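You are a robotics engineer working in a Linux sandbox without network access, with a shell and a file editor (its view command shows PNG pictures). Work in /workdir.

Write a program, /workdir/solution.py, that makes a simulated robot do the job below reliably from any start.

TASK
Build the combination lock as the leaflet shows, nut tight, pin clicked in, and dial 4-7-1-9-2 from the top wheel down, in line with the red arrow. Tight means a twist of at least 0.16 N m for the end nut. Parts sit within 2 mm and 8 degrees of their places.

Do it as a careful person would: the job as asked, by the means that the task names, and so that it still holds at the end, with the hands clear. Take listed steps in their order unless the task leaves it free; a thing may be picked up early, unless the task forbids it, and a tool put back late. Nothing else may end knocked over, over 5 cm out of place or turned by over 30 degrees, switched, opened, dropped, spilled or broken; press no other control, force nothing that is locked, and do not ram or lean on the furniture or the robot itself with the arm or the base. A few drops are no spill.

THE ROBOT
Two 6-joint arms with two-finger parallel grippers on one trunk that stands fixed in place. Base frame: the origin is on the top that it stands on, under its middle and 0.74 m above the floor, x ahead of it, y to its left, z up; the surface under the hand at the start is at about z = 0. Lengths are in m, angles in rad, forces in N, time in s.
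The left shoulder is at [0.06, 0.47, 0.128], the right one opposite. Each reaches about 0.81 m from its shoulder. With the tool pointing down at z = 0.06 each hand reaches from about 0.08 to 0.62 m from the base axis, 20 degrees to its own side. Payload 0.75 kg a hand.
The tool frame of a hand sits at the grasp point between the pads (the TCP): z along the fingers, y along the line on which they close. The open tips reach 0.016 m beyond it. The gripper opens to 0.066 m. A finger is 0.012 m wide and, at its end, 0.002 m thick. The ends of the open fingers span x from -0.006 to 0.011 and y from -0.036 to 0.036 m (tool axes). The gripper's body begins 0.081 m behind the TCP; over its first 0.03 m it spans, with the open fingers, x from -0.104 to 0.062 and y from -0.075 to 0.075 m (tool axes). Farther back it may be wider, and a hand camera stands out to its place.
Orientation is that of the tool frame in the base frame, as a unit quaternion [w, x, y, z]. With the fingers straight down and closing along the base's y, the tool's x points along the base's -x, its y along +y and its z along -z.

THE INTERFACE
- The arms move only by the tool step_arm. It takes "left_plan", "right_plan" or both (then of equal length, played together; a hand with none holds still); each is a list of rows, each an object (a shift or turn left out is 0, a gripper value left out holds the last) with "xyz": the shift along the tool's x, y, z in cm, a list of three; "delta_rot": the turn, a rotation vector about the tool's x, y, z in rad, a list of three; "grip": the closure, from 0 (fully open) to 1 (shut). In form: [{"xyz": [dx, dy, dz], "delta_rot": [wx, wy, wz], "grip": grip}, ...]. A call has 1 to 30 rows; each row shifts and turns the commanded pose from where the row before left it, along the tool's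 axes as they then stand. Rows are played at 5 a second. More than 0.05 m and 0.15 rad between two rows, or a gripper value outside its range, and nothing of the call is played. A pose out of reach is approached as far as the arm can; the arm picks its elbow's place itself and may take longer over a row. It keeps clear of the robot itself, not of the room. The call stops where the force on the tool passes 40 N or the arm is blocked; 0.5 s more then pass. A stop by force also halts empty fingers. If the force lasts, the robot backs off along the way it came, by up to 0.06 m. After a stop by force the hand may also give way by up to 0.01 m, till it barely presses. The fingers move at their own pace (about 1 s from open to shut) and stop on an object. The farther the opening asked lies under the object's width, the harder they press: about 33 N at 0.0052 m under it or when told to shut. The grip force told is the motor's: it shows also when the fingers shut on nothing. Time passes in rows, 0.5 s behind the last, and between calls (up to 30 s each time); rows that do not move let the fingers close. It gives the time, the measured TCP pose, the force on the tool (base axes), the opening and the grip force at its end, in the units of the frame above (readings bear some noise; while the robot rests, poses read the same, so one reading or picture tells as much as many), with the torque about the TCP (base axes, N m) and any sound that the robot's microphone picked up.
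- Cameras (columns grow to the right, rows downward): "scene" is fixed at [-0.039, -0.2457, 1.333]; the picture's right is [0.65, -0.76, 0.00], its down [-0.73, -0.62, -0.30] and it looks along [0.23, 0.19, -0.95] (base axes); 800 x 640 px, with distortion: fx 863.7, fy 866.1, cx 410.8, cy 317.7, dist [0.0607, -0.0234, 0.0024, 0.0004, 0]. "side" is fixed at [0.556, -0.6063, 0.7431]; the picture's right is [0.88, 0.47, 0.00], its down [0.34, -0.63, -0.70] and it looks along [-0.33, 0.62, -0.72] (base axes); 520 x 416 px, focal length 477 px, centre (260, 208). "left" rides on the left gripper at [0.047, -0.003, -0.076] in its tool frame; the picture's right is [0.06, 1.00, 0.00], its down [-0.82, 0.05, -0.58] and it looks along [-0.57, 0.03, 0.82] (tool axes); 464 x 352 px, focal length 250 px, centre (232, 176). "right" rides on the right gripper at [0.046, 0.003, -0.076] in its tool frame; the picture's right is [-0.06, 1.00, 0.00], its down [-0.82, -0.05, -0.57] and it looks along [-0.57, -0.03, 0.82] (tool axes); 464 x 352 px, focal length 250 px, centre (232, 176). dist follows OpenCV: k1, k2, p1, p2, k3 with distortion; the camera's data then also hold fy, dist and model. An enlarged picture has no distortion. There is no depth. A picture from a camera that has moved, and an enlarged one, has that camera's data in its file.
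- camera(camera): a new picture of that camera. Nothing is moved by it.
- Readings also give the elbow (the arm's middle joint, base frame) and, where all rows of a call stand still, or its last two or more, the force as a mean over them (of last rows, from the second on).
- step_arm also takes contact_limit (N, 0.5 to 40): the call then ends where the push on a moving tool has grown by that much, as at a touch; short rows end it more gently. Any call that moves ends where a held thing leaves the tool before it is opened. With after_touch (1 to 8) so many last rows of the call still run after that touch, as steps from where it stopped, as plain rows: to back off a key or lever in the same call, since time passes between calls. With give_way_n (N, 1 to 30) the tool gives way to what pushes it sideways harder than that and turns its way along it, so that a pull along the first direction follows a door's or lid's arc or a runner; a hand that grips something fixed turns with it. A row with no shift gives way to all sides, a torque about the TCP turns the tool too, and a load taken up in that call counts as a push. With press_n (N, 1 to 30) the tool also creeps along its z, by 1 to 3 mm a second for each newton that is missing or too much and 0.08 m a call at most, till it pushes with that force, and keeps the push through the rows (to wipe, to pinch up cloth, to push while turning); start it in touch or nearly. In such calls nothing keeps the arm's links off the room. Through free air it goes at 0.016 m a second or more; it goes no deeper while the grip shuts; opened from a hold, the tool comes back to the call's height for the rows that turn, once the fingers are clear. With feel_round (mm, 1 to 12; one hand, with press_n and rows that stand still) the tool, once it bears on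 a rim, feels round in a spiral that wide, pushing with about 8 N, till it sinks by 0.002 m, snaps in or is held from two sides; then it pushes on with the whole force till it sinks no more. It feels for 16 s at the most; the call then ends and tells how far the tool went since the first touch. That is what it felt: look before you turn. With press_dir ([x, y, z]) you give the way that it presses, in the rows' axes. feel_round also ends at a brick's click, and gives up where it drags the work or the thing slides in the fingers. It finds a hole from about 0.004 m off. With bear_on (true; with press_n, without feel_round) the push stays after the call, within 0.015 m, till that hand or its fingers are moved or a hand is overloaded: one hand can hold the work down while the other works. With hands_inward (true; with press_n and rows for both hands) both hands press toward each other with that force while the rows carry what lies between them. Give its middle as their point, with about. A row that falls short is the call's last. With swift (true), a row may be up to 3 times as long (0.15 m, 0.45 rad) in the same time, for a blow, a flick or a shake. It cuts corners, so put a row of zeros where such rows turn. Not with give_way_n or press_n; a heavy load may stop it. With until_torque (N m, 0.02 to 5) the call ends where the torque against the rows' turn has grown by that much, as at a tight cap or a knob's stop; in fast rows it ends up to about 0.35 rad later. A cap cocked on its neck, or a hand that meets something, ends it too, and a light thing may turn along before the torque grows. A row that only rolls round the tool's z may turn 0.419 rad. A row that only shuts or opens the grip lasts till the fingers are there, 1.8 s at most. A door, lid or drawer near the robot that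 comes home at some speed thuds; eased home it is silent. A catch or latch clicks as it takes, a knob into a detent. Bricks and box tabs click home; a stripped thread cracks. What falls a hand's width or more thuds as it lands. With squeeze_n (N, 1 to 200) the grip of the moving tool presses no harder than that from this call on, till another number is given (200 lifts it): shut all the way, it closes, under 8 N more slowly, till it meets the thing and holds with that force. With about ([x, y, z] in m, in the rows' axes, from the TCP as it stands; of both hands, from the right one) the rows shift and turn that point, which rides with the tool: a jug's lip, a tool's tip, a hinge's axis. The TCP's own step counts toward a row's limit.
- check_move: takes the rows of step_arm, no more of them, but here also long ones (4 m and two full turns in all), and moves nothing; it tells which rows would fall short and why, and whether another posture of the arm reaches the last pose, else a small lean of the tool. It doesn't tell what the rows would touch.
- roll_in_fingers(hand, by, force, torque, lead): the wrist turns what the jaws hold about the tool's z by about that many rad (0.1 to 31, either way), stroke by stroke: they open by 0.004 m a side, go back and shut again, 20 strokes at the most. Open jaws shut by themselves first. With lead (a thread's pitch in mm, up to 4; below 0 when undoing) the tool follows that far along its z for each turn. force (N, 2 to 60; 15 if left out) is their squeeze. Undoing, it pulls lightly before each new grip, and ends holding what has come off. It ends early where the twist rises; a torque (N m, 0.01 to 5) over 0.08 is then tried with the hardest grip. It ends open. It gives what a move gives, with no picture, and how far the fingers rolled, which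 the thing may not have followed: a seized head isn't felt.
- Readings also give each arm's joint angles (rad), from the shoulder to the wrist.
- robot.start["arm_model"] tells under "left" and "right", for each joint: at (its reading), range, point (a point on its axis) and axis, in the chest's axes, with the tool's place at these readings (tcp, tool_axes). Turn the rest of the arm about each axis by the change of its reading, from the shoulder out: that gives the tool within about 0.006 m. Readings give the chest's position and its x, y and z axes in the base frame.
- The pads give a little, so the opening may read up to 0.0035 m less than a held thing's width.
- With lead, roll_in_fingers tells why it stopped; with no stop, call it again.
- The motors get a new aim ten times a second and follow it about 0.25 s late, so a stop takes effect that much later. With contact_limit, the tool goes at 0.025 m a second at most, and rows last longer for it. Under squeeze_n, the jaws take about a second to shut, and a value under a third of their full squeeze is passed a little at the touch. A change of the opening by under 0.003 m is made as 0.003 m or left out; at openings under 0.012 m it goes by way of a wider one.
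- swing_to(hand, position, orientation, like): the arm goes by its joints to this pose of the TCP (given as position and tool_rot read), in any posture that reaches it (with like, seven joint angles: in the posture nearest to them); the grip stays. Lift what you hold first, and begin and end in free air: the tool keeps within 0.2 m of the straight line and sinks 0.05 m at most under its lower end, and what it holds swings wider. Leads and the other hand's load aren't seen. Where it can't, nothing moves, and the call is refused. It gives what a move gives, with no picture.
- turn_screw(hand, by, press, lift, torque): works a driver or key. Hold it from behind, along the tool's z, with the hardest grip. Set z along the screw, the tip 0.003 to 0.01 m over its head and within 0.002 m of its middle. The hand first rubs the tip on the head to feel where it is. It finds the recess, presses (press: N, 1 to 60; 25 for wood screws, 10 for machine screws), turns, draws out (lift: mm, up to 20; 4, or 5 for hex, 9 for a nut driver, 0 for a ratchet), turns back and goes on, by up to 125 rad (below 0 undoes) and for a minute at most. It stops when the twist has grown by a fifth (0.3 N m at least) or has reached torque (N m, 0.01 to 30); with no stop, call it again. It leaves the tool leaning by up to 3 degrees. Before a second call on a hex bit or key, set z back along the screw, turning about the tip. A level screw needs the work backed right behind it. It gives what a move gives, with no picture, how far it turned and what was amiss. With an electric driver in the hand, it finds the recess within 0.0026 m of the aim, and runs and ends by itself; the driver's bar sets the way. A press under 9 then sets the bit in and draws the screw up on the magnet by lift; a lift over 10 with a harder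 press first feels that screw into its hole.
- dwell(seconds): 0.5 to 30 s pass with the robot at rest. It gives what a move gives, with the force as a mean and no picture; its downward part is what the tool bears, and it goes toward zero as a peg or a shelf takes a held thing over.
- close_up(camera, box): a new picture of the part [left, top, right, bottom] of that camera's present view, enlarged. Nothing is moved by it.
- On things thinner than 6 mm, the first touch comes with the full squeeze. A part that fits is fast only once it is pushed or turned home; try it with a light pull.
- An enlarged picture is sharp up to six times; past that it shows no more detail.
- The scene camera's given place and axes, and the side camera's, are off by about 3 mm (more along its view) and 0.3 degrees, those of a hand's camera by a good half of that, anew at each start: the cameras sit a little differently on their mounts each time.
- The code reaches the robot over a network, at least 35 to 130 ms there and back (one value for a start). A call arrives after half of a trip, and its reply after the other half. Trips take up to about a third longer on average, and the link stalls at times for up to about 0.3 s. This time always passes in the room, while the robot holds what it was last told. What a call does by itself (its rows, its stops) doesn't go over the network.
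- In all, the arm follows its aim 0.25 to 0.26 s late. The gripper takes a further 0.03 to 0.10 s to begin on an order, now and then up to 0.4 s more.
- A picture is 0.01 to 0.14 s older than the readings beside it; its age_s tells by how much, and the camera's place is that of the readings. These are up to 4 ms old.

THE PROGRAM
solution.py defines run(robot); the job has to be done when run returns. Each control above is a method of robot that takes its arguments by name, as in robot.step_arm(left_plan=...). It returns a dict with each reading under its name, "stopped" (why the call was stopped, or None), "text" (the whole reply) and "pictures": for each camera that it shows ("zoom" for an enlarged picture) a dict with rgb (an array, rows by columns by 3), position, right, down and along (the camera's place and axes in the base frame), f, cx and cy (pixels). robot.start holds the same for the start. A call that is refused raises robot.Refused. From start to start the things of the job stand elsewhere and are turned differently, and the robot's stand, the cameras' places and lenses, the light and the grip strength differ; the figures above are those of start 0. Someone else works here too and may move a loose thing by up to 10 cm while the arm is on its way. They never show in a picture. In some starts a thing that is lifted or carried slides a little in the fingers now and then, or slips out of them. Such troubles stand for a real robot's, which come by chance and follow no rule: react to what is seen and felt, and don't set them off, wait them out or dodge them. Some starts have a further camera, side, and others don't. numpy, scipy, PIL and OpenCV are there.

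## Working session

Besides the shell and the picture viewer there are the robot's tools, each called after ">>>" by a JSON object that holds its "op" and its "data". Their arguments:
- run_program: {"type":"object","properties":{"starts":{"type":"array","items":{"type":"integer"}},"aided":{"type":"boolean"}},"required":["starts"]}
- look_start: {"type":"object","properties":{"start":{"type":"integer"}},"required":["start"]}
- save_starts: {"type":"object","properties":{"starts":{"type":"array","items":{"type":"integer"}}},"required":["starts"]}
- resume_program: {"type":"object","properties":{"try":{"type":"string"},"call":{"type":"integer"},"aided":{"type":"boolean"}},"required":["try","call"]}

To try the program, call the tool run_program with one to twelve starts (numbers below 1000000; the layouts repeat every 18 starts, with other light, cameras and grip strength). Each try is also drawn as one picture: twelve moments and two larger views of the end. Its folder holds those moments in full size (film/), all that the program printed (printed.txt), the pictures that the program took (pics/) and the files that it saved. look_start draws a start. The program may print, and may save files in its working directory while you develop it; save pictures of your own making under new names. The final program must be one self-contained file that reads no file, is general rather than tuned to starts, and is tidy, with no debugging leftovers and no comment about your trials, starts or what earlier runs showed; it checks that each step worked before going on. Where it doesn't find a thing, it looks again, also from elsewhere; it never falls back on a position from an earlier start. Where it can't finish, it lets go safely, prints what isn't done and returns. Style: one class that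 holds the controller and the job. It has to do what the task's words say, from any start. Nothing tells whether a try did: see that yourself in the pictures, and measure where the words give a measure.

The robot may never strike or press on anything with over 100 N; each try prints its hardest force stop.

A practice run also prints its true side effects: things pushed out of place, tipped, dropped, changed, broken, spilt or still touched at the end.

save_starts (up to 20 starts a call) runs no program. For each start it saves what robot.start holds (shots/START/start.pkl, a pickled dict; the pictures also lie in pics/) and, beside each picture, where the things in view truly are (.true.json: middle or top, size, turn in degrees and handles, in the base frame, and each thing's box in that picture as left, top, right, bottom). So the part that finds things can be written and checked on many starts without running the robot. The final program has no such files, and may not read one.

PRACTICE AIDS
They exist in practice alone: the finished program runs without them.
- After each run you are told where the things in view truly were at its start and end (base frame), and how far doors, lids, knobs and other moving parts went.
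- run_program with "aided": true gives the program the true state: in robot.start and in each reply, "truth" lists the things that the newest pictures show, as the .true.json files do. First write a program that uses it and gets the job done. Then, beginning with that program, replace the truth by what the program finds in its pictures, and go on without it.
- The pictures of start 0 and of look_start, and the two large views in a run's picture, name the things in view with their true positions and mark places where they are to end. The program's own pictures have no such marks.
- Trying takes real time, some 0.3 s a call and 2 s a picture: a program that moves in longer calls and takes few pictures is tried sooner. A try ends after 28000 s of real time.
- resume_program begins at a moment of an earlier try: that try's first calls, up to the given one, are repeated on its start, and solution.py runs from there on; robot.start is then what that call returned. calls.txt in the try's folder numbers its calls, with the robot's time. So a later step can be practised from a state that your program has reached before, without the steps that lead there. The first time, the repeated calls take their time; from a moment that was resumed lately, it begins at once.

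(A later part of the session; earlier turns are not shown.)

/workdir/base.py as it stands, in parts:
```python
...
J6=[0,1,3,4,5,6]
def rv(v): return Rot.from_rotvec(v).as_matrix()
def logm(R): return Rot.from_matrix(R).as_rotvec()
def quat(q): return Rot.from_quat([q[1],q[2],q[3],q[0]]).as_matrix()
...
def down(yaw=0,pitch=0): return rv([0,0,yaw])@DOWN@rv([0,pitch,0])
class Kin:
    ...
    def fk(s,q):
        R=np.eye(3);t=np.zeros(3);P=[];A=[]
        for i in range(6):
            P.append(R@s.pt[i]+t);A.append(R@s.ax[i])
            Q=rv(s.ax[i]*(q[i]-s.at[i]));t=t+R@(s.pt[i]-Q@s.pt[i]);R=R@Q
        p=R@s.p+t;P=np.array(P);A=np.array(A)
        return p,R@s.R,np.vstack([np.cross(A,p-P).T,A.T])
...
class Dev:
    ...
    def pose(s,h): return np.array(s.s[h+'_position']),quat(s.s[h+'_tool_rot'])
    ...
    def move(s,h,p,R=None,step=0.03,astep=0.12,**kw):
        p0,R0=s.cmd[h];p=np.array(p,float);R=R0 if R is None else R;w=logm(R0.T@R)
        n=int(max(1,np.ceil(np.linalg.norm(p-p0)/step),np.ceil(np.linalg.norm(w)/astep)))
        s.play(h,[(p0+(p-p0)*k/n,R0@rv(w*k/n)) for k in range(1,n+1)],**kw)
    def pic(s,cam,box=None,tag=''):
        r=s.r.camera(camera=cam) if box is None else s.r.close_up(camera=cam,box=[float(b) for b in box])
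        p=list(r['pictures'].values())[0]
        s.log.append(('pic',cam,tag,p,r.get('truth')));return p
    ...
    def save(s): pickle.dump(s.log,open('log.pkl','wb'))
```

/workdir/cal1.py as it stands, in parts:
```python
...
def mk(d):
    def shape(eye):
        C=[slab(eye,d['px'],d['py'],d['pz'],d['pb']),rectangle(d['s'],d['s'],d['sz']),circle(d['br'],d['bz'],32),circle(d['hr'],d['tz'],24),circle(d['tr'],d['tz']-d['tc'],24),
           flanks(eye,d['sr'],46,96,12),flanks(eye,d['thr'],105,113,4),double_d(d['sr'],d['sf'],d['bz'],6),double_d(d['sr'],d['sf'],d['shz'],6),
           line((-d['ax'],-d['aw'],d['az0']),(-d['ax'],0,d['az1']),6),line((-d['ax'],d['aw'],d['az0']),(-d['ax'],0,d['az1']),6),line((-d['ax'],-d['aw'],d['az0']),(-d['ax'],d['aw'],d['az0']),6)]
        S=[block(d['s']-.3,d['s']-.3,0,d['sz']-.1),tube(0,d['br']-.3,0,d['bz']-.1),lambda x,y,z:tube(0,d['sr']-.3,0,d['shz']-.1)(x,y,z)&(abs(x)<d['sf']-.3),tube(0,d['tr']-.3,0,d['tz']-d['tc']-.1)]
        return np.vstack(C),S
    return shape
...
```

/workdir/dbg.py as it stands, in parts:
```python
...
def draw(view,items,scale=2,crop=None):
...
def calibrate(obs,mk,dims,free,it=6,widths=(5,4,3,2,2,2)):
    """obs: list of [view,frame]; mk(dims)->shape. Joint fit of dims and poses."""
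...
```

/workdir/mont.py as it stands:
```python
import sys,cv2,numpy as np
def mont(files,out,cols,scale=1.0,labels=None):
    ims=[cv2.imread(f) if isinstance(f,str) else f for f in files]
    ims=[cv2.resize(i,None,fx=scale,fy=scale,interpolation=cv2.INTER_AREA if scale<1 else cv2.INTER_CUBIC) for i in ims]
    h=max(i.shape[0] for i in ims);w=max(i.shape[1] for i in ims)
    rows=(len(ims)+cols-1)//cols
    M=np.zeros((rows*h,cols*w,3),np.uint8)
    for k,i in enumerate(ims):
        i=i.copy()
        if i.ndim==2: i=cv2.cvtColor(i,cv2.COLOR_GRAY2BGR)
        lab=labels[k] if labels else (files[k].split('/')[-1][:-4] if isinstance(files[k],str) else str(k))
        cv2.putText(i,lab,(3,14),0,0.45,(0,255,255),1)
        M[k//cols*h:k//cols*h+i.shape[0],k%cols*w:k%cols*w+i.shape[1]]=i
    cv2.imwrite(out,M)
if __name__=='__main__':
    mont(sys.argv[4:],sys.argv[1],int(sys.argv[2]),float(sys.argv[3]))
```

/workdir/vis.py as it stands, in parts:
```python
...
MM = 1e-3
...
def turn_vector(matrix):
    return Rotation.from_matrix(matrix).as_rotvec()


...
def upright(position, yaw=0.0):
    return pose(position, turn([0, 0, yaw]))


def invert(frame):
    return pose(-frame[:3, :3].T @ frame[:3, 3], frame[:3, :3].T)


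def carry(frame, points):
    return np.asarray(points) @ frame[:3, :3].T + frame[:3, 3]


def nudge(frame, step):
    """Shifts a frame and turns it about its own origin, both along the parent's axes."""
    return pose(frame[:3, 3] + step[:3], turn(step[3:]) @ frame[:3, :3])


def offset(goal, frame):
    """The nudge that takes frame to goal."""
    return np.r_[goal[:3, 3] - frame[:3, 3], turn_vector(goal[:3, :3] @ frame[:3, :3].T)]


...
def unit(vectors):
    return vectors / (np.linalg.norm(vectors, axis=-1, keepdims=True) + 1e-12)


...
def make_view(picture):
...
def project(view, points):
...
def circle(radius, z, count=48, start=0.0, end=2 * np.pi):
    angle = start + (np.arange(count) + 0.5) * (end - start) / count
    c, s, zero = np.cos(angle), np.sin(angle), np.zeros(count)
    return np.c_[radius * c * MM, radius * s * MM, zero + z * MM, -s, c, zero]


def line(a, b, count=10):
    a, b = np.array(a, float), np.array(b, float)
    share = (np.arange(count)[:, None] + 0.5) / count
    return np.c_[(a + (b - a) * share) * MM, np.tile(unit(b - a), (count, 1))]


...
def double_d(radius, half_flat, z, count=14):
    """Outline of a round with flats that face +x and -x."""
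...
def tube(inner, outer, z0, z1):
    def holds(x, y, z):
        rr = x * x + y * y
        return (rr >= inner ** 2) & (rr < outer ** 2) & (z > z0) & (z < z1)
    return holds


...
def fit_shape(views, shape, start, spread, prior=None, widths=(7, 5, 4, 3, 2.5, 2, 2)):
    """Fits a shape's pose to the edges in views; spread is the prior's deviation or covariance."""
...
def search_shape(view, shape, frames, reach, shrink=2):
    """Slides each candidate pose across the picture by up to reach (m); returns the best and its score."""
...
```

View /workdir/v/a.png

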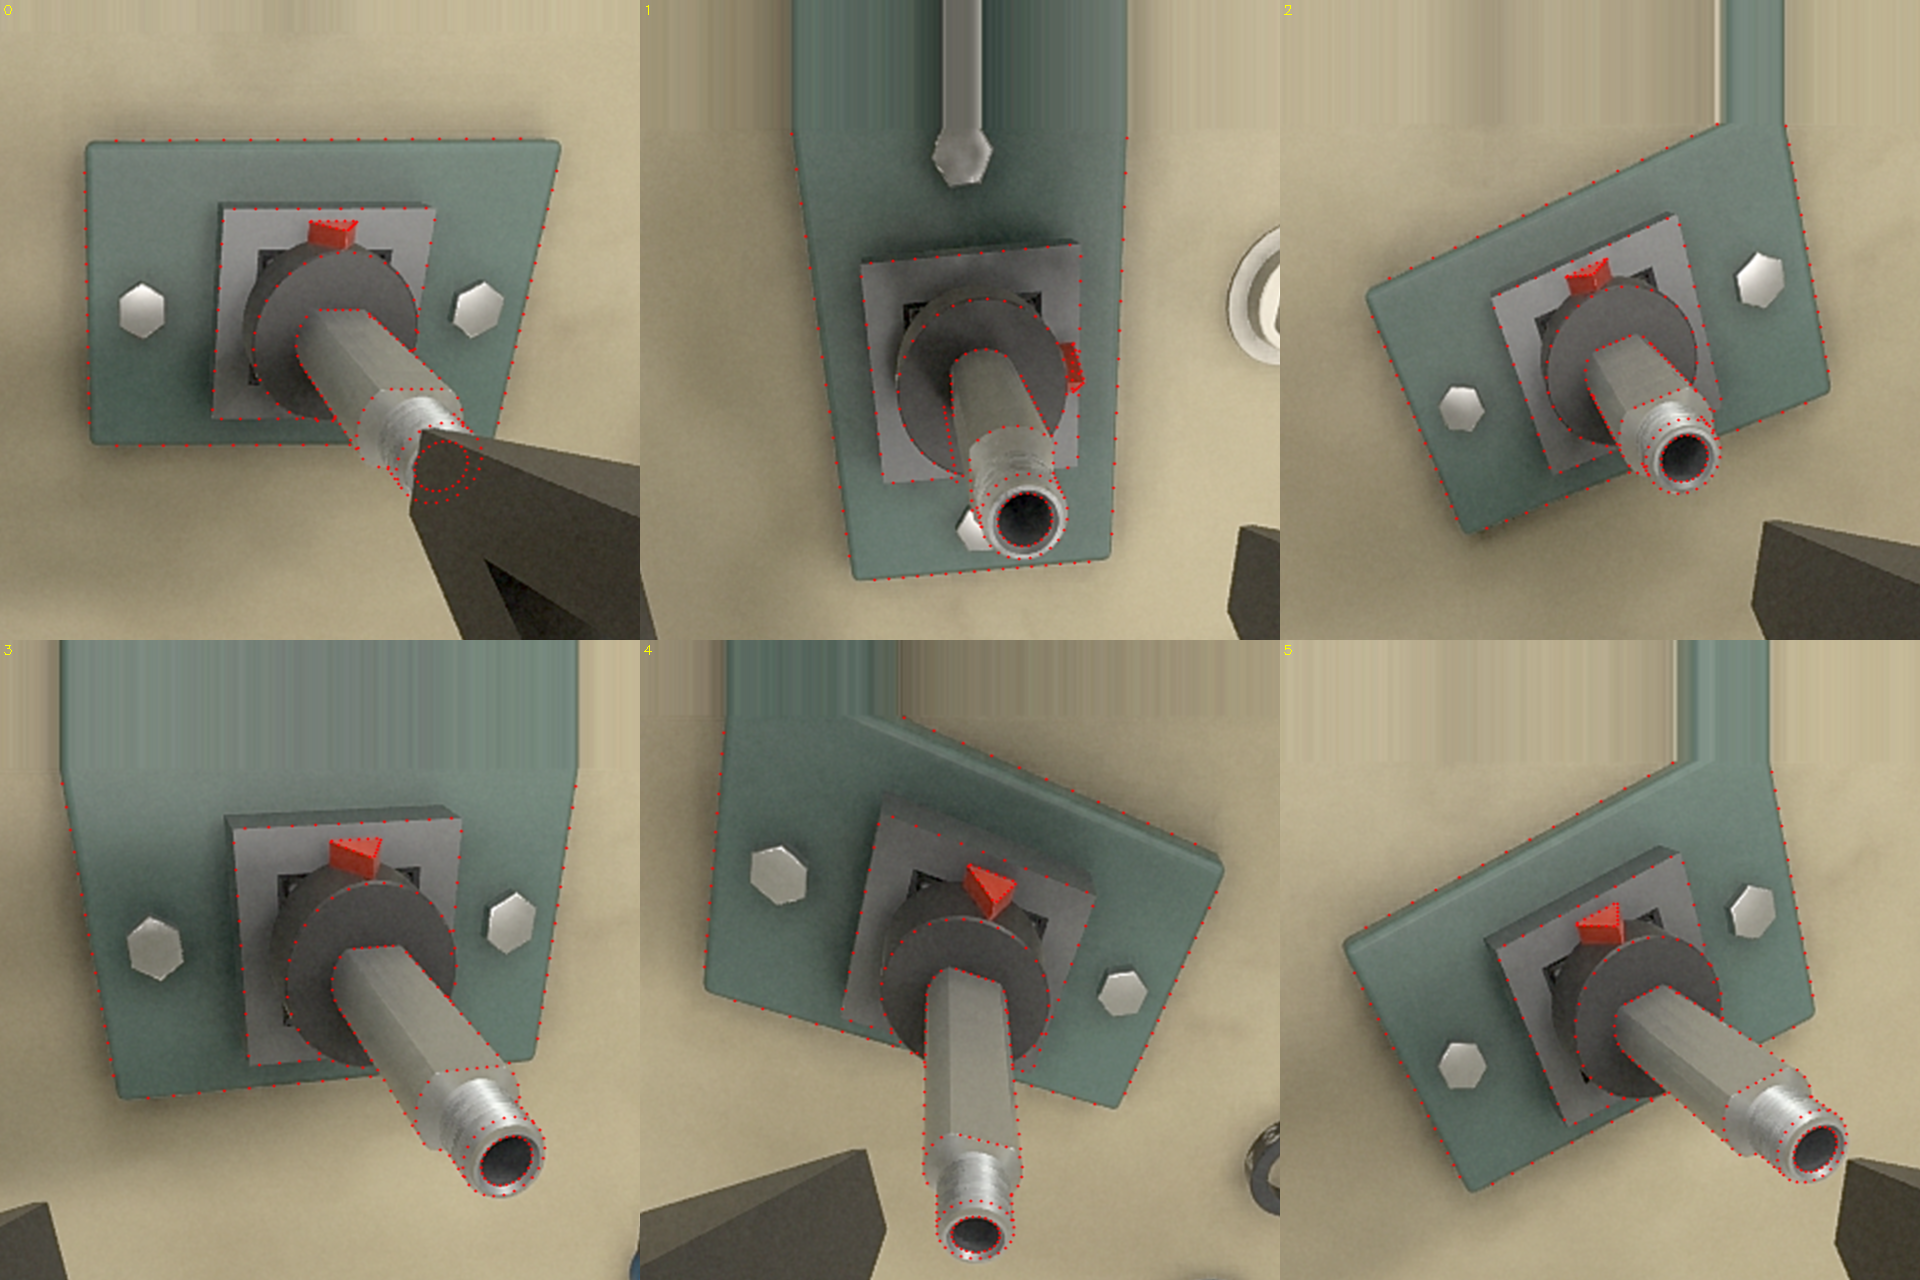

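```bash
cd /workdir; cat > cal2.py <<'EOF'
from dbg import *
L=pickle.load(open('runs/005_start0/log.pkl','rb'))
P=[e for e in L if e[0]=='pic']
sel=[e for e in P if e[2] not in('full','lock')]
def ring(d):
    def shape(eye):
        return np.vstack([circle(d['ro'],d['h'],48),circle(d['rb'],d['zb'],48),circle(d['ri'],d['zi'],36),circle(d['rib'],d['zib'],36)]),[tube(d['ri']+.2,d['ro']-.2,.3,d['h']-.3)]
    return shape
def hub(d):
    def shape(eye):
        r,f=d['dr'],d['df']
        return np.vstack([circle(15,d['fz'],48),circle(d['sr'],d['h'],40),double_d(r,f,d['zi'],12)]),[lambda x,y,z:tube(0,d['sr']-.2,0,d['h']-.3)(x,y,z)&((abs(x)>f+.3)|(x*x+y*y>(r+.3)**2))]
    return shape
ims=[]
T={0:(.358,-.168),3:(.294,-.036),6:(.286,-.255),9:(.259,-.339),15:(.323,.162),18:(.322,.243),21:(.479,.088),24:(.293,.079)}
Y={3:-96,18:-57}
for name,ks,mk,d,free in(('wheel',[1,6,9,11,24,25,26],ring,dict(ro=17,h=8.2,rb=17,zb=.4,ri=11.3,zi=8,rib=11.3,zib=.4),['h','ri','rb','rib','zi']),
   ('collar',[21,22,23],ring,dict(ro=17,h=7.6,rb=17,zb=.4,ri=8.5,zi=7.5,rib=8.5,zib=.4),['h','ri','rib','zi']),
   ('nut',[15,16,17],ring,dict(ro=14.5,h=10,rb=14.8,zb=.4,ri=6,zi=10,rib=6,zib=.4),['ri','rib','zib']),
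   ('hub',[3,4,5,18,19,20],hub,dict(fz=2,sr=11,h=10.7,dr=8.5,df=6.5,zi=10.6),['sr','h','dr','df','zi'])):
    obs=[]
    for k in ks:
        v=make_view(sel[k][3]);F0=upright([*T[k//3*3],0])
        F,sc=search_shape(v,mk(d),[nudge(F0,np.r_[0,0,z,0,0,a]) for a in(np.arange(12)*np.pi/12 if name=='hub' else [0]) for z in(0,-.007,.007)],0.02,2)
        f=fit_shape([v],mk(d),F,[.01]*3+[.08,.08,.2]);obs.append([v,f.frame])
    for k in range(2): calibrate(obs,mk,d,free)
    for k,(v,F) in zip(ks,obs):
        f=fit_shape([v],mk(d),F,[.01]*3+[.08,.08,.2]);s=np.sqrt(np.diag(f.covariance))*[1e3,1e3,1e3,57.3,57.3,57.3]
        print(name,k,'%.2f'%f.support,(offset(f.frame,upright([*T[k//3*3],0]))*[1e3,1e3,1e3,57.3,57.3,57.3]).round(1),s.round(2),Y.get(k//3*3))
    ims+=[draw(v,[(mk(d),F)],2,440) for v,F in (obs[0],obs[-1])]
mont(ims,'v/a.png',4,1)
# camera mount in the tool frame
from base import quat
for h in('left','right'):
    A=[]
    for i,e in enumerate(L):
        if e[0]=='pic' and e[1]==h and e[2]=='full':
            s=L[i-1][3];A.append(invert(pose(s[h+'_position'],quat(s[h+'_tool_rot'])))@make_view(e[3]).frame)
    print(h,np.mean(A,0).round(4).tolist(),np.std(A,0).max(0))
EOF
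python3 cal2.py
cat > cal3.py <<'EOF'
from cal1 import *
from base import Kin,J6,quat
d,Fs=pickle.load(open('v/lockcal.pkl','rb'))
st=pickle.load(open('shots/0/start.pkl','rb'));K=Kin(st['arm_model']['right'],np.array([0,0,.128]));h='right'
S=[L[i-2][3] for i,e in enumerate(L) if e[0]=='pic' and e[2]=='lock'][:29]
A=[];b=[]
for s,F in zip(S,Fs):
    q=np.array(s[h+'_joint angles'])[J6];p,R,J=K.fk(q);x=np.array([0.368,-0.03,0.08])
    J2=J.copy();J2[:3]+=np.cross(J[3:].T,x-p).T
    Rt=np.vstack([R,np.zeros((3,3))]);Rr=np.vstack([np.cross(R.T,x-p).T,R])
    A.append(np.c_[J2,np.eye(6)[:,:3],Rt,Rr[:,:2],J2[:,1]*np.sin(q[1]),J2[:,2]*np.cos(q[1]+q[2]-.2)]);b.append(np.r_[x-carry(F,[0,0,0.08]),-turn_vector(F[:3,:3])])
A=np.array(A);b=np.array(b);W=np.array([1e3]*3+[300]*3)
for n,cols in(('joints',range(6)),('+xyz',range(9)),('+mount',range(14)),('+sag',range(16))):
    cols=list(cols);a=(A[:,:,cols]*W[:,None]).reshape(-1,len(cols));sd=np.array([.05]*6+[.005]*3+[.002]*3+[.01]*2+[.03]*2)[cols]
    x=np.linalg.solve(a.T@a+np.diag(sd**-2),a.T@(b*W).ravel());r=b-A[:,:,cols]@x
    print(n,(x*1e3).round(1),'res',(r.std(0)*[1e3,1e3,1e3,57.3,57.3,57.3]).round(2))
print((r*[1e3,1e3,1e3,57.3,57.3,57.3]).round(1))
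EOF
python3 cal3.py
```

```text
h=7.69(0.12) ri=11.24(0.02) rb=17.08(0.04) rib=11.28(0.06) zi=7.35(0.12)
h=7.69(0.12) ri=11.24(0.02) rb=17.08(0.04) rib=11.28(0.06) zi=7.34(0.12)
wheel 1 0.92 [ 1.7 -0.8 -0.8  0.1 -1.5 -0.3] [ 0.26  0.19  0.41  0.54  0.46 11.44] None
wheel 6 0.93 [ 1.7 -1.5 -0.5  0.2 -1.7 -0.2] [ 0.41  0.09  0.5   0.58  0.46 11.43] None
wheel 9 0.92 [ 1.9 -1.9  0.1  0.1 -2.  -0.2] [ 0.57  0.16  0.59  0.62  0.46 11.42] None
wheel 11 0.93 [ 1.1 -2.8  0.2  0.4 -1.3 -0.5] [ 0.21  0.06  0.27  0.39  0.29 11.44] None
wheel 24 0.88 [1.3 3.6 1.1 1.1 0.5 0.4] [ 0.12  0.08  0.35  0.63  0.6  11.44] None
wheel 25 0.88 [0.3 3.5 1.2 1.  0.7 0.2] [ 0.06  0.1   0.26  0.49  0.54 11.45] None
wheel 26 0.88 [-1.   4.5  1.5  1.2  0.7 -0.2] [ 0.07  0.1   0.24  0.47  0.56 11.44] None
h=7.67(0.27) ri=8.27(0.03) rib=8.40(0.08) zi=7.35(0.28)
h=7.63(0.26) ri=8.25(0.03) rib=8.38(0.07) zi=7.32(0.27)
collar 21 0.97 [0.9 1.  0.5 0.7 0.7 0.3] [ 0.09  0.07  0.25  0.53  0.49 11.45] None
collar 22 0.95 [-0.5  0.9  0.8  0.2  1.2 -0.1] [ 0.06  0.1   0.23  0.49  0.52 11.44] None
collar 23 0.93 [-2.   2.2  0.7  0.3  1.1 -0.6] [ 0.06  0.11  0.23  0.46  0.47 11.45] None
ri=5.97(0.02) rib=6.09(0.11) zib=0.14(0.48)
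ri=5.97(0.02) rib=6.08(0.11) zib=0.23(0.48)
nut 15 0.85 [ 1.3  2.5 -0.3  0.3  0.   0.3] [ 0.15  0.09  0.43  0.49  0.47 11.46] None
nut 16 0.88 [-0.5  2.2 -0.6 -0.3  0.3  0.1] [ 0.09  0.14  0.34  0.42  0.46 11.46] None
nut 17 0.85 [-1.9  3.7 -0.5  0.   1.3 -0.3] [ 0.08  0.14  0.32  0.48  0.43 11.44] None
sr=10.81(0.03) h=11.02(0.18) dr=8.32(0.03) df=6.35(0.02) zi=11.14(0.19)
sr=10.79(0.03) h=11.08(0.19) dr=8.32(0.03) df=6.34(0.02) zi=11.21(0.19)
hub 3 1.00 [  3.3   3.9  -4.8  -3.4  -0.3 170.6] [0.12 0.06 0.32 0.37 0.33 0.98] -96
hub 4 0.96 [  2.2   3.2  -4.6  -2.8  -1.7 170.9] [0.12 0.16 0.35 0.4  0.37 1.03] -96
hub 5 0.94 [  1.9   2.4  -4.5  -2.5  -1.8 170.4] [0.06 0.21 0.34 0.46 0.37 1.31] -96
hub 18 0.95 [ 0.2  1.6  0.1  0.5  0.5 32.2] [0.15 0.07 0.39 0.39 0.41 1.23] -57
hub 19 0.95 [-1.   1.6  0.8  0.6  0.3 33.3] [0.07 0.11 0.27 0.32 0.34 1.02] -57
hub 20 0.93 [-2.2  2.9  0.9  0.9  0.7 32.2] [0.07 0.11 0.26 0.32 0.31 0.94] -57
left [[0.0599, -0.8169, -0.5737, 0.0462], [0.9982, 0.0497, 0.0334, -0.0029], [0.0012, -0.5747, 0.8184, -0.0777], [0.0, 0.0, 0.0, 1.0]] [0.0012 0.0012 0.001  0.0002]
right [[-0.0586, -0.8171, -0.5735, 0.0466], [0.9983, -0.0484, -0.033, 0.0022], [-0.0008, -0.5744, 0.8185, -0.0756], [0.0, 0.0, 0.0, 1.0]] [0.0019 0.0016 0.0016 0.0003]
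joints [-10.9  -1.7 -11.5  23.7  26.9 -66. ] res [0.65 0.72 0.34 0.1  0.13 0.1 ]
+xyz [ -7.1  -0.1   2.3  23.7  12.3 -62.4   1.5  -1.3   5. ] res [0.44 0.55 0.35 0.09 0.13 0.09]
+mount [ -7.   -1.7  -3.1  23.7  17.7 -62.3   1.2  -1.4   1.2  -0.9  -0.3  -1.5   0.7   2.6] res [0.2  0.21 0.27 0.06 0.08 0.1 ]
+sag [ -7.1  -3.6  -1.1  23.8  17.1 -62.3   1.4  -1.    0.9  -0.9  -0.3  -1.5   0.7   2.6  -0.3   2.8] res [0.21 0.2  0.27 0.06 0.08 0.1 ]
[[-0.3 -0.2 -0.3  0.   0.  -0. ]
 [ 0.1 -0.3 -0.3 -0.   0.  -0. ]
 [ 0.1 -0.1  0.1  0.  -0.  -0. ]
 [-0.2 -0.1 -0.   0.  -0.  -0. ]
 [-0.   0.2 -0.1  0.1  0.1 -0.1]
 [ 0.1 -0.1 -0.1  0.  -0.  -0.1]
 [-0.2  0.1  0.4  0.1 -0.  -0.1]
 [ 0.2 -0.2  0.2  0.   0.   0.1]
 [ 0.1  0.  -0.1  0.   0.1 -0. ]
 [-0.3 -0.3 -0.1  0.1 -0.  -0. ]
 [-0.1  0.2  0.2 -0.  -0.   0. ]
 [-0.4 -0.2  0.3  0.  -0.   0. ]
 [-0.1 -0.3  0.3  0.   0.   0.1]
 [ 0.  -0.1  0.3  0.1 -0.   0. ]
 [-0.1 -0.1 -0.1  0.1  0.   0. ]
 [-0.1  0.1 -0.4 -0.   0.   0. ]
 [ 0.1  0.1  0.1  0.  -0.   0.1]
 [-0.   0.4  0.5 -0.  -0.1  0.3]
 [ 0.1  0.1 -0.3 -0.  -0.   0.1]
 [ 0.   0.2 -0.6 -0.1  0.   0.1]
 [ 0.6  0.5  0.2 -0.3  0.4 -0.1]
 [ 0.1  0.1 -0.2  0.  -0.  -0.1]
 [-0.2 -0.4  0.2  0.   0.  -0.1]
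 [ 0.1  0.2  0.3  0.  -0.  -0.1]
 [-0.1 -0.1 -0.2 -0.  -0.  -0.1]
 [ 0.3  0.2  0.4  0.  -0.1 -0.1]
 [ 0.3  0.2 -0.3  0.   0.  -0. ]
 [ 0.3  0.1 -0.   0.  -0.   0. ]
 [-0.1  0.  -0.2  0.1  0.  -0. ]]
```

View /workdir/v/a.png

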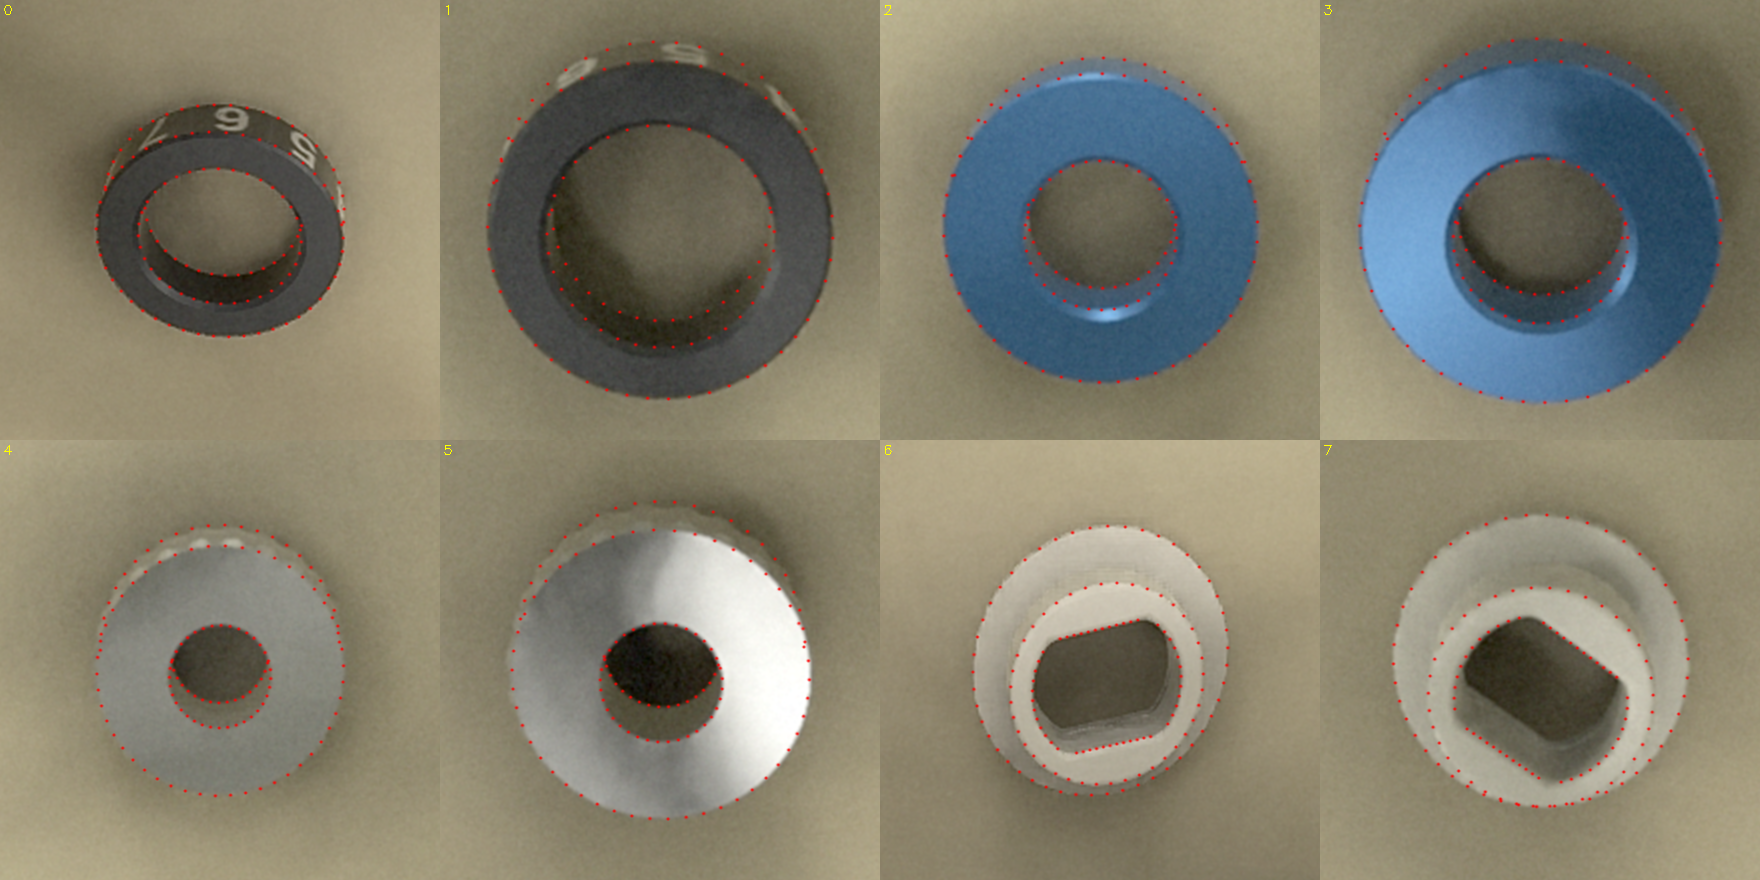

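```bash
cd /workdir; cat > cal4.py <<'EOF'
from dbg import *
from base import quat
def mkf(gap):
  def mk(d):
    def shape(eye):
        C=[]
        for s in(1,-1):
            g=gap/2
            C+=[line((d['xa']-1,s*g,d['z']),(d['xb']+1,s*g,d['z']),8),
                line((d['xb'],s*g,d['z']),(d['xb2'],s*(g+d['y2']),-25),16),
                line((d['xa'],s*(g+d['y3']),d['z']),(d['xa2'],s*(g+d['y4']),-15),16)]
        return np.vstack(C),[]
    return shape
  return mk
d=dict(xa=6,xb=-6,z=16,xb2=-12,y2=0.5,y3=1,xa2=12,y4=14)
L=pickle.load(open('runs/005_start0/log.pkl','rb'))
I=[i for i,e in enumerate(L) if e[0]=='pic' and e[2]=='grip']
V=[]
for i,g in zip([I[0]-4]+I,(66,33,16,0)):
    e=L[i];s=[x for x in L[:i] if x[0]=='move'][-1][3];v=make_view(e[3]);T=pose(s['left_position'],quat(s['left_tool_rot']));v.frame=invert(T)@v.frame;V.append((v,g))
# hand-picked corners (px in the 1.6x montage)
def ray(v,u): return v.frame[:3,:3]@np.r_[(np.array(u)/1.6-.5-v.centre)/v.focal,1]
def tri(obs):
    A=np.zeros((3,3));b=np.zeros(3)
    for v,u,y in obs:
        r=unit(ray(v,u));M=np.eye(3)-np.outer(r,r);A+=M;b+=M@(v.frame[:3,3]-[0,y*MM,0])
    return np.linalg.solve(A,b)*1e3
print('A',tri([(V[0][0],(228,753-563),-33),(V[1][0],(297,194),-16.5),(V[3][0],(1108-742,198),0),(V[1][0],(434,202),16.5),(V[0][0],(501,769-563),33)]))
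print('B',tri([(V[0][0],(234,789-563),-33),(V[1][0],(299,230),-16.5),(V[1][0],(429,237),16.5),(V[0][0],(492,804-563),33)]))
print('outer kink L',tri([(V[1][0],(40,268),-16.5),(V[3][0],(935-742,272),0)]),'R',tri([(V[1][0],(672,298),16.5),(V[3][0],(1275-742,289),0)]))
from scipy.optimize import least_squares
def dist(v,a,b,u):
    p=project(v,np.array([a,b])*MM);t=unit(p[1]-p[0]);return np.cross(np.r_[t,0],np.r_[np.array(u)/1.6-.5-p[0],0])[2]
def res(x):
    r=[]
    for k,s,u in((0,-1,(95,562)),(0,1,(602,562)),(1,-1,(205,562)),(1,1,(498,562)),(3,-1,(1058-742,562)),(3,1,(1130-742,562))):
        g=V[k][1]/2;r.append(dist(V[k][0],(-6,s*g,16),(x[0],s*(g+x[1])+x[4],-25),u))
    for k,s,u in((0,-1,(0,802-563)),(0,1,(741,840-563)),(1,-1,(40,268)),(1,1,(672,298)),(3,-1,(935-742,272)),(3,1,(1275-742,289))):
        g=V[k][1]/2;r.append(dist(V[k][0],(6,s*(g+.5),16),(x[2],s*(g+x[3])+x[4],-15),u))
    return r
r=least_squares(res,[-12,.5,12,14,0]);print(r.x,r.fun)
d.update(xb2=r.x[0],y2=r.x[1],xa2=r.x[2],y4=r.x[3],y3=.5)
obs=[]
for i in list(range(18)):
    s=pickle.load(open(f'shots/{i}/start.pkl','rb'))
    for h in('left','right'):
        v=make_view(s['pictures'][h]);v.frame=invert(pose(s[h+'_position'],quat(s[h+'_tool_rot'])))@v.frame
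        F,sc=search_shape(v,mkf(66)(d),[np.eye(4)],0.006,1)
        f=fit_shape([v],mkf(66)(d),F,[.003]*3+[.004]*3,prior=np.eye(4));obs.append([v,f.frame]);print(i,h,'%.2f'%f.support,(offset(f.frame,np.eye(4))*1e3).round(1),(v.frame[:3,3]*1e3).round(1))
O=np.array([offset(F,np.eye(4)) for v,F in obs])*1e3;print(O.mean(0),O.std(0))
mont([draw(v,[(mkf(66)(d),F)],2) for v,F in obs[:2]]+[draw(v,[(mkf(g)(d),fit_shape([v],mkf(g)(d),np.eye(4),[.003]*3+[.004]*3).frame)],2) for v,g in V[1::2]],'v/a.png',2,.8)
EOF
python3 cal4.py
```

```text
A [ 7.0634 -1.8589 12.8305]
B [-2.6592 -1.7819 12.7959]
outer kink L [ 20.2788 -21.2327 -40.9227] R [ 20.1621  17.3673 -40.6405]
[-16.8734   3.3827  13.2468  11.9193  -0.7983] [-1.8165 -0.725   0.6947 -1.6421  0.4511  1.5701 -2.0996 -1.0276  1.2964 -0.0166  0.91    1.6325]
0 left 0.80 [ 0.8 -1.5 -2.3  0.5  1.8 -0.1] [ 46.1  -2.9 -77.8]
0 right 0.81 [ 3.3  0.5  2.6  0.1  1.8 -0.9] [ 46.3   2.2 -75.6]
1 left 0.61 [ 3.8  1.2 -2.1 -1.3  1.5  2.7] [ 46.4  -3.1 -77.8]
1 right 0.85 [ 2.3 -0.7  0.8 -0.5  2.   0.5] [ 46.7   2.4 -75.7]
2 left 0.83 [ 3.1 -1.4 -0.1  1.1  2.  -2. ] [ 46.3  -2.7 -77.9]
2 right 0.84 [ 3.9 -0.3 -2.3  1.2  1.9 -2.9] [ 46.3   2.3 -75.6]
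3 left 0.84 [ 0.6  0.9 -3.4 -2.1  1.7  2.9] [ 46.2  -3.  -77.6]
3 right 0.80 [ 4.5 -1.2 -1.3  0.   2.1  0.9] [ 46.4   2.2 -75.6]
4 left 0.85 [ 0.6 -1.5 -2.3  0.5  2.1 -0.4] [ 46.3  -3.  -77.8]
4 right 0.85 [ 4.6 -1.2 -0.4  1.1  1.8 -1.7] [ 46.7   2.6 -75.5]
5 left 0.85 [ 1.9 -0.8  1.1  0.6  2.1 -0.4] [ 46.2  -2.8 -77.7]
5 right 0.84 [ 2.5 -1.   1.9  0.7  2.2 -1.1] [ 46.6   2.3 -75.6]
6 left 0.84 [ 2.3 -0.7 -2.9  0.4  2.4  0.3] [ 46.1  -3.2 -78.2]
6 right 0.78 [ 0.  -2.8 -0.6  0.7  1.4 -1.9] [ 46.8   2.2 -75.7]
7 left 0.80 [ 0.5 -1.   0.1 -1.4  1.2  3.2] [ 46.4  -2.8 -77.8]
7 right 0.68 [ 4.1 -3.1  0.7  1.8  0.9 -3. ] [ 46.5   2.1 -75.4]
8 left 0.77 [ 2.  -0.9 -1.2  0.9  1.1  0.9] [ 46.1  -3.  -77.9]
8 right 0.75 [ 5.   0.3  1.6  0.2  1.7 -0. ] [ 47.4   2.3 -75.3]
9 left 0.86 [-0.2 -0.2 -2.6 -0.9  1.7  1.8] [ 46.3  -2.8 -78. ]
9 right 0.82 [ 1.5 -1.  -1.  -0.2  2.1  0.7] [ 46.5   2.3 -75.8]
10 left 0.85 [ 1.5 -0.3 -1.5 -0.7  1.7  1.7] [ 46.3  -3.  -77.9]
10 right 0.80 [ 0.7  0.5  2.3  0.3  1.7 -0.7] [ 46.3   2.2 -75.8]
11 left 0.84 [ 1.2 -1.7  0.1  1.1  1.9 -0.5] [ 46.2  -2.7 -77.6]
11 right 0.81 [ 5.4 -0.4  0.   0.8  1.8 -1.3] [ 46.7   2.4 -75.5]
12 left 0.78 [ 3.3  0.9 -2.2  0.7  1.8 -1.1] [ 46.1  -2.9 -78.3]
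12 right 0.84 [ 1.7 -1.8  0.5  0.2  1.7 -0.5] [ 46.6   2.2 -75.7]
13 left 0.82 [-0.  -1.  -2.8 -0.4  1.7  0.8] [ 46.4  -3.2 -78.1]
13 right 0.81 [ 1.7  0.9  3.4  0.8  1.7 -2.2] [ 46.6   2.3 -75.6]
14 left 0.82 [ 2.5 -0.9 -2.2 -1.9  1.1  3.4] [ 46.2  -2.9 -78. ]
14 right 0.82 [ 3.1  0.5 -1.6 -0.2  2.3 -0.2] [ 46.7   2.4 -75.8]
15 left 0.71 [ 3.4  1.   0.2 -2.   1.2  3.3] [ 46.2  -2.9 -78. ]
15 right 0.82 [ 0.4 -1.3 -1.5  0.4  1.9 -1.3] [ 46.4   1.9 -75.7]
16 left 0.85 [ 2.6  1.2 -1.9 -0.1  2.1  0.6] [ 46.2  -2.7 -77.8]
16 right 0.82 [ 3.1 -0.6  0.   1.3  1.8 -2.5] [ 46.4   2.2 -75.6]
17 left 0.80 [ 1.1 -0.9 -0.6 -0.1  1.9  0.6] [ 46.1  -3.1 -77.8]
17 right 0.80 [ 1.7  1.1 -0.3 -0.7  1.5  0.5] [ 46.7   2.1 -75.7]
[ 2.2287 -0.5391 -0.5914  0.0876  1.7581  0.0055] [1.4831 1.0594 1.6593 0.959  0.3487 1.7106]
```

View /workdir/v/a.png

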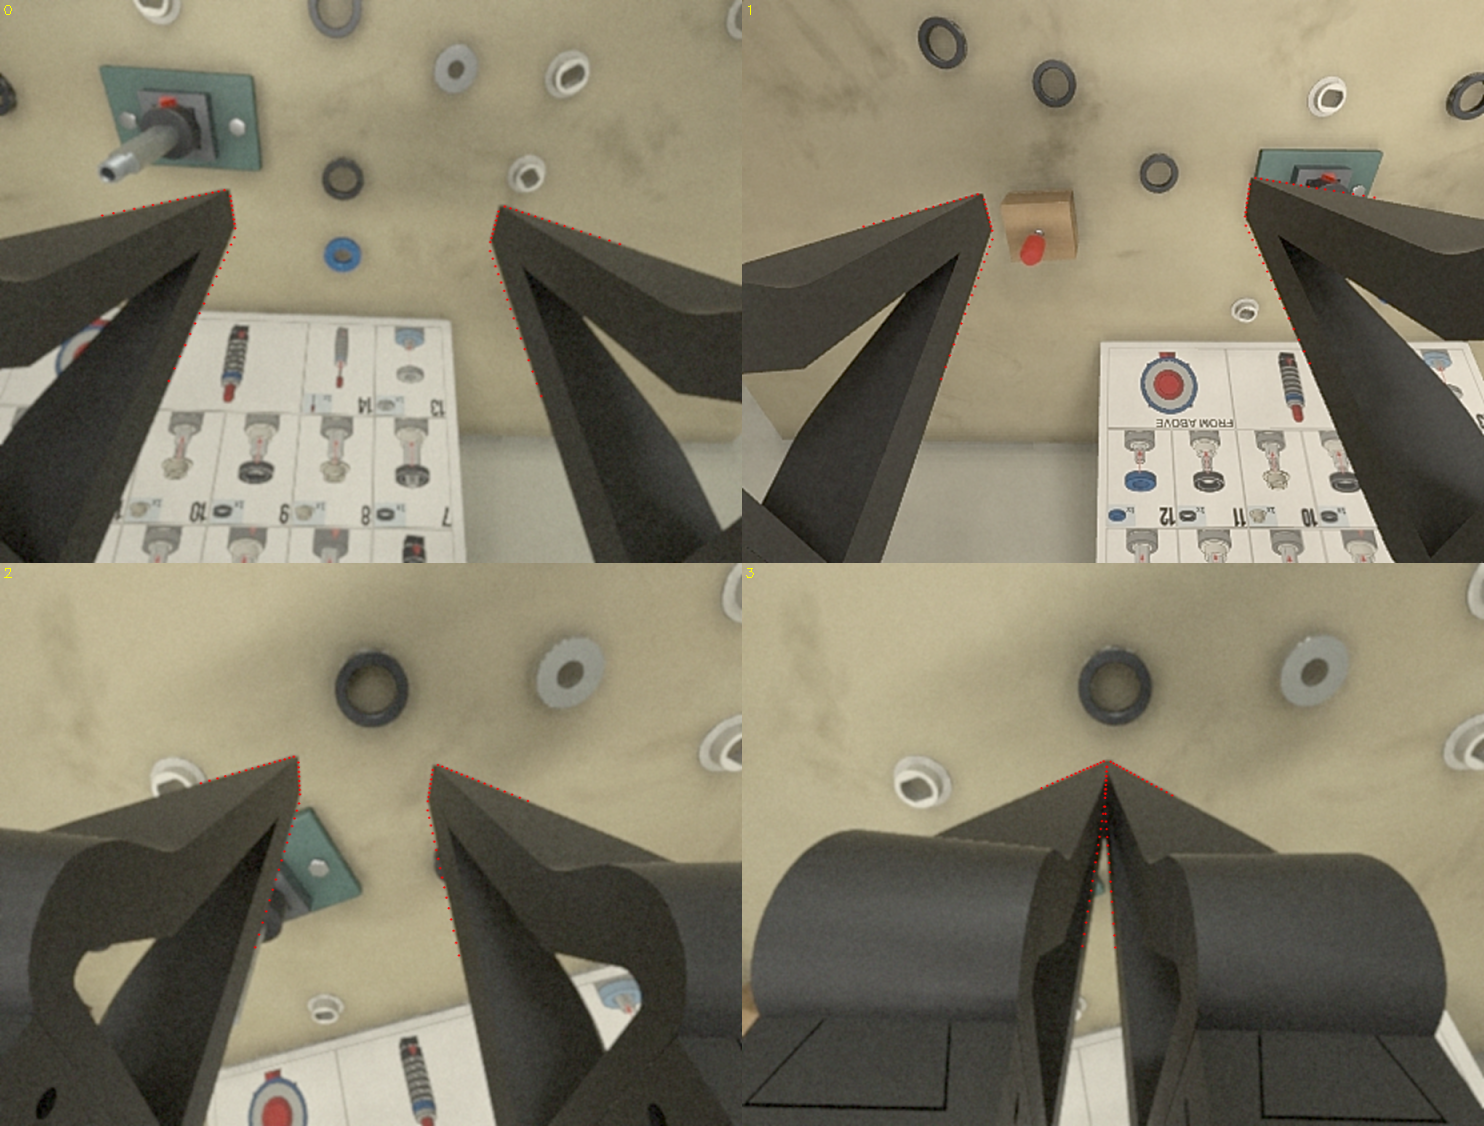

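```bash
cd /workdir; cat > e5.py <<'EOF'
def run(robot):
    d=Dev(robot);h='right';out=open('out.txt','w')
    def extra(): return {k:v for k,v in d.s.items() if not k.startswith(('left','right','chest','truth','pictures','text'))}
    def show(tag): print(tag,d.pose(h)[0],'cmd',d.cmd[h][0],d.s[h+'_contact_force'],extra(),file=out)
    def scene(X,z=4):
        p=robot.start['pictures']['scene'];v=np.array([p['right'],p['down'],p['along']])@(X-p['position']);u=v[:2]/v[2]*p['f']+[p['cx'],p['cy']];hw=np.array([400,320])/z
        d.pic('scene',np.r_[u-hw,u+hw],'hand')
    d.move('left',[0.25,0.5,0.24])
    d.move(h,[0.3,-0.15,0.3],down(0.9))
    for roll in(0,1.57):
        d.move(h,[0.36,-0.1,0.3],down(0.9,0)@rv([0,-1.45,0])@rv([0,0,roll]));show('hor');scene(d.pose(h)[0]+[-.04,-.05,0],3.5)
    d.move(h,d.cmd[h][0],grip=0.55);scene(d.pose(h)[0]+[-.04,-.05,0],3.5)
    d.move(h,d.cmd[h][0],down(0.9,0)@rv([0,-1.45,0]));d.move(h,[0.3,-0.15,0.2],down(0.9))
    d.move(h,[0.2,-0.15,0.05],down(0.9),grip=1);show('above')
    d.move(h,[0.2,-0.15,-0.01],step=0.004,contact_limit=4);show('touch');print(d.s['text'],file=out)
    for k in range(2): d.move(h,d.cmd[h][0]);show('still')
    d.move(h,d.cmd[h][0]+[0,0,.03]);show('up30')
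    d.cmd[h]=d.pose(h)
    for k in range(5): d.move(h,d.cmd[h][0]+[0,0,-.01]);show('dn10')
    d.move(h,[0.2,-0.15,0.15]);show('up')
    for p,y in(([0.1,-0.03,0.15],0),([0.08,-0.02,0.016],0),([0.08,-0.02,0.016],0.5),([0.08,-0.02,0.016],1.57),([0.12,0.02,0.1],0),([0.12,0.02,0.1],1.57),([-0.01,-0.15,0.016],1.57),([0.5,0.1,0.1],0),([0.18,-0.37,0.016],0)):
        p0,R0=d.cmd[h];R1=down(y);p1=np.array(p)+[0,0,.12]
        r=robot.check_move(right_plan=[{'xyz':(R0.T@(p1-p0)*100).tolist(),'delta_rot':logm(R0.T@R1).tolist()},{'xyz':[0,0,12]}]);print(p,y,r['text'],[k for k in r],file=out)
    d.move(h,[0.45,0.06,0.2]);show('far');print(d.s['text'],file=out)
    out.close();d.save()
EOF
cat base.py e5.py > solution.py
```

```text
(no output)
```

>>> {"op": "run_program", "data": {"starts": [6]}}

```text
start 6: the program ran to its end; ended at 36 s after 31 calls; force stops 1, the hardest at 48 N; side effects: none; picture: runs/007_start6/film.png
truly, at the start (base frame, m): wheel hub middle [0.342, 0.343, 0.006], turned 60.0 degrees; number wheel middle [0.259, -0.097, 0.004], turned 92.0 degrees; wheel hub middle [0.453, 0.135, 0.006], turned -133.0 degrees; number wheel middle [0.168, -0.268, 0.004], turned 53.0 degrees; wheel hub middle [0.294, 0.221, 0.006], turned 22.0 degrees; number wheel middle [0.44, -0.121, 0.004], turned -126.0 degrees; wheel hub middle [0.383, 0.075, 0.006], turned -44.0 degrees; number wheel middle [0.216, -0.403, 0.004], turned 55.0 degrees; wheel hub middle [0.522, 0.24, 0.006], turned 116.0 degrees; number wheel middle [0.503, -0.163, 0.004], turned -125.0 degrees; thrust collar middle [0.47, -0.028, 0.004], turned -93.0 degrees; end nut middle [0.237, 0.111, 0.005], turned -47.0 degrees; locking pin middle [0.491, -0.257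, 0.044], turned -62.0 degrees; combination lock body middle [0.368, -0.03, 0.063], turned -90.0 degrees; pin stand middle [0.491, -0.257, 0.017], turned -62.0 degrees; combination lock leaflet middle [0.646, -0.046, 0.133], turned -90.0 degrees
truly, at the end (base frame, m): wheel hub middle [0.342, 0.343, 0.006], turned 60.0 degrees; number wheel middle [0.259, -0.097, 0.004], turned 92.0 degrees; wheel hub middle [0.453, 0.135, 0.006], turned -133.0 degrees; number wheel middle [0.168, -0.268, 0.004], turned 53.0 degrees; wheel hub middle [0.294, 0.221, 0.006], turned 22.0 degrees; number wheel middle [0.44, -0.121, 0.004], turned -126.0 degrees; wheel hub middle [0.383, 0.075, 0.006], turned -44.0 degrees; number wheel middle [0.216, -0.403, 0.004], turned 55.0 degrees; wheel hub middle [0.522, 0.24, 0.006], turned 116.0 degrees; number wheel middle [0.503, -0.163, 0.004], turned -125.0 degrees; thrust collar middle [0.47, -0.028, 0.004], turned -93.0 degrees; end nut middle [0.237, 0.111, 0.005], turned -47.0 degrees; locking pin middle [0.491, -0.257, 0.044], turned -62.0 degrees; combination lock body middle [0.368, -0.03, 0.063], turned -90.0 degrees; combination lock leaflet middle [0.646, -0.046, 0.133], turned -90.0 degrees; pin stand middle [0.491, -0.257, 0.017], turned -62.0 degrees
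STOP stopped in row 12 (right hand): the force on the tool changed by as much as was asked; the commanded pose now lies on the row's line, as far along as the tool got
STOP stopped in row 1 (right hand): the force on the tool passed its limit at 48 N (the readings are from after the stop); the commanded pose is now the measured one
```

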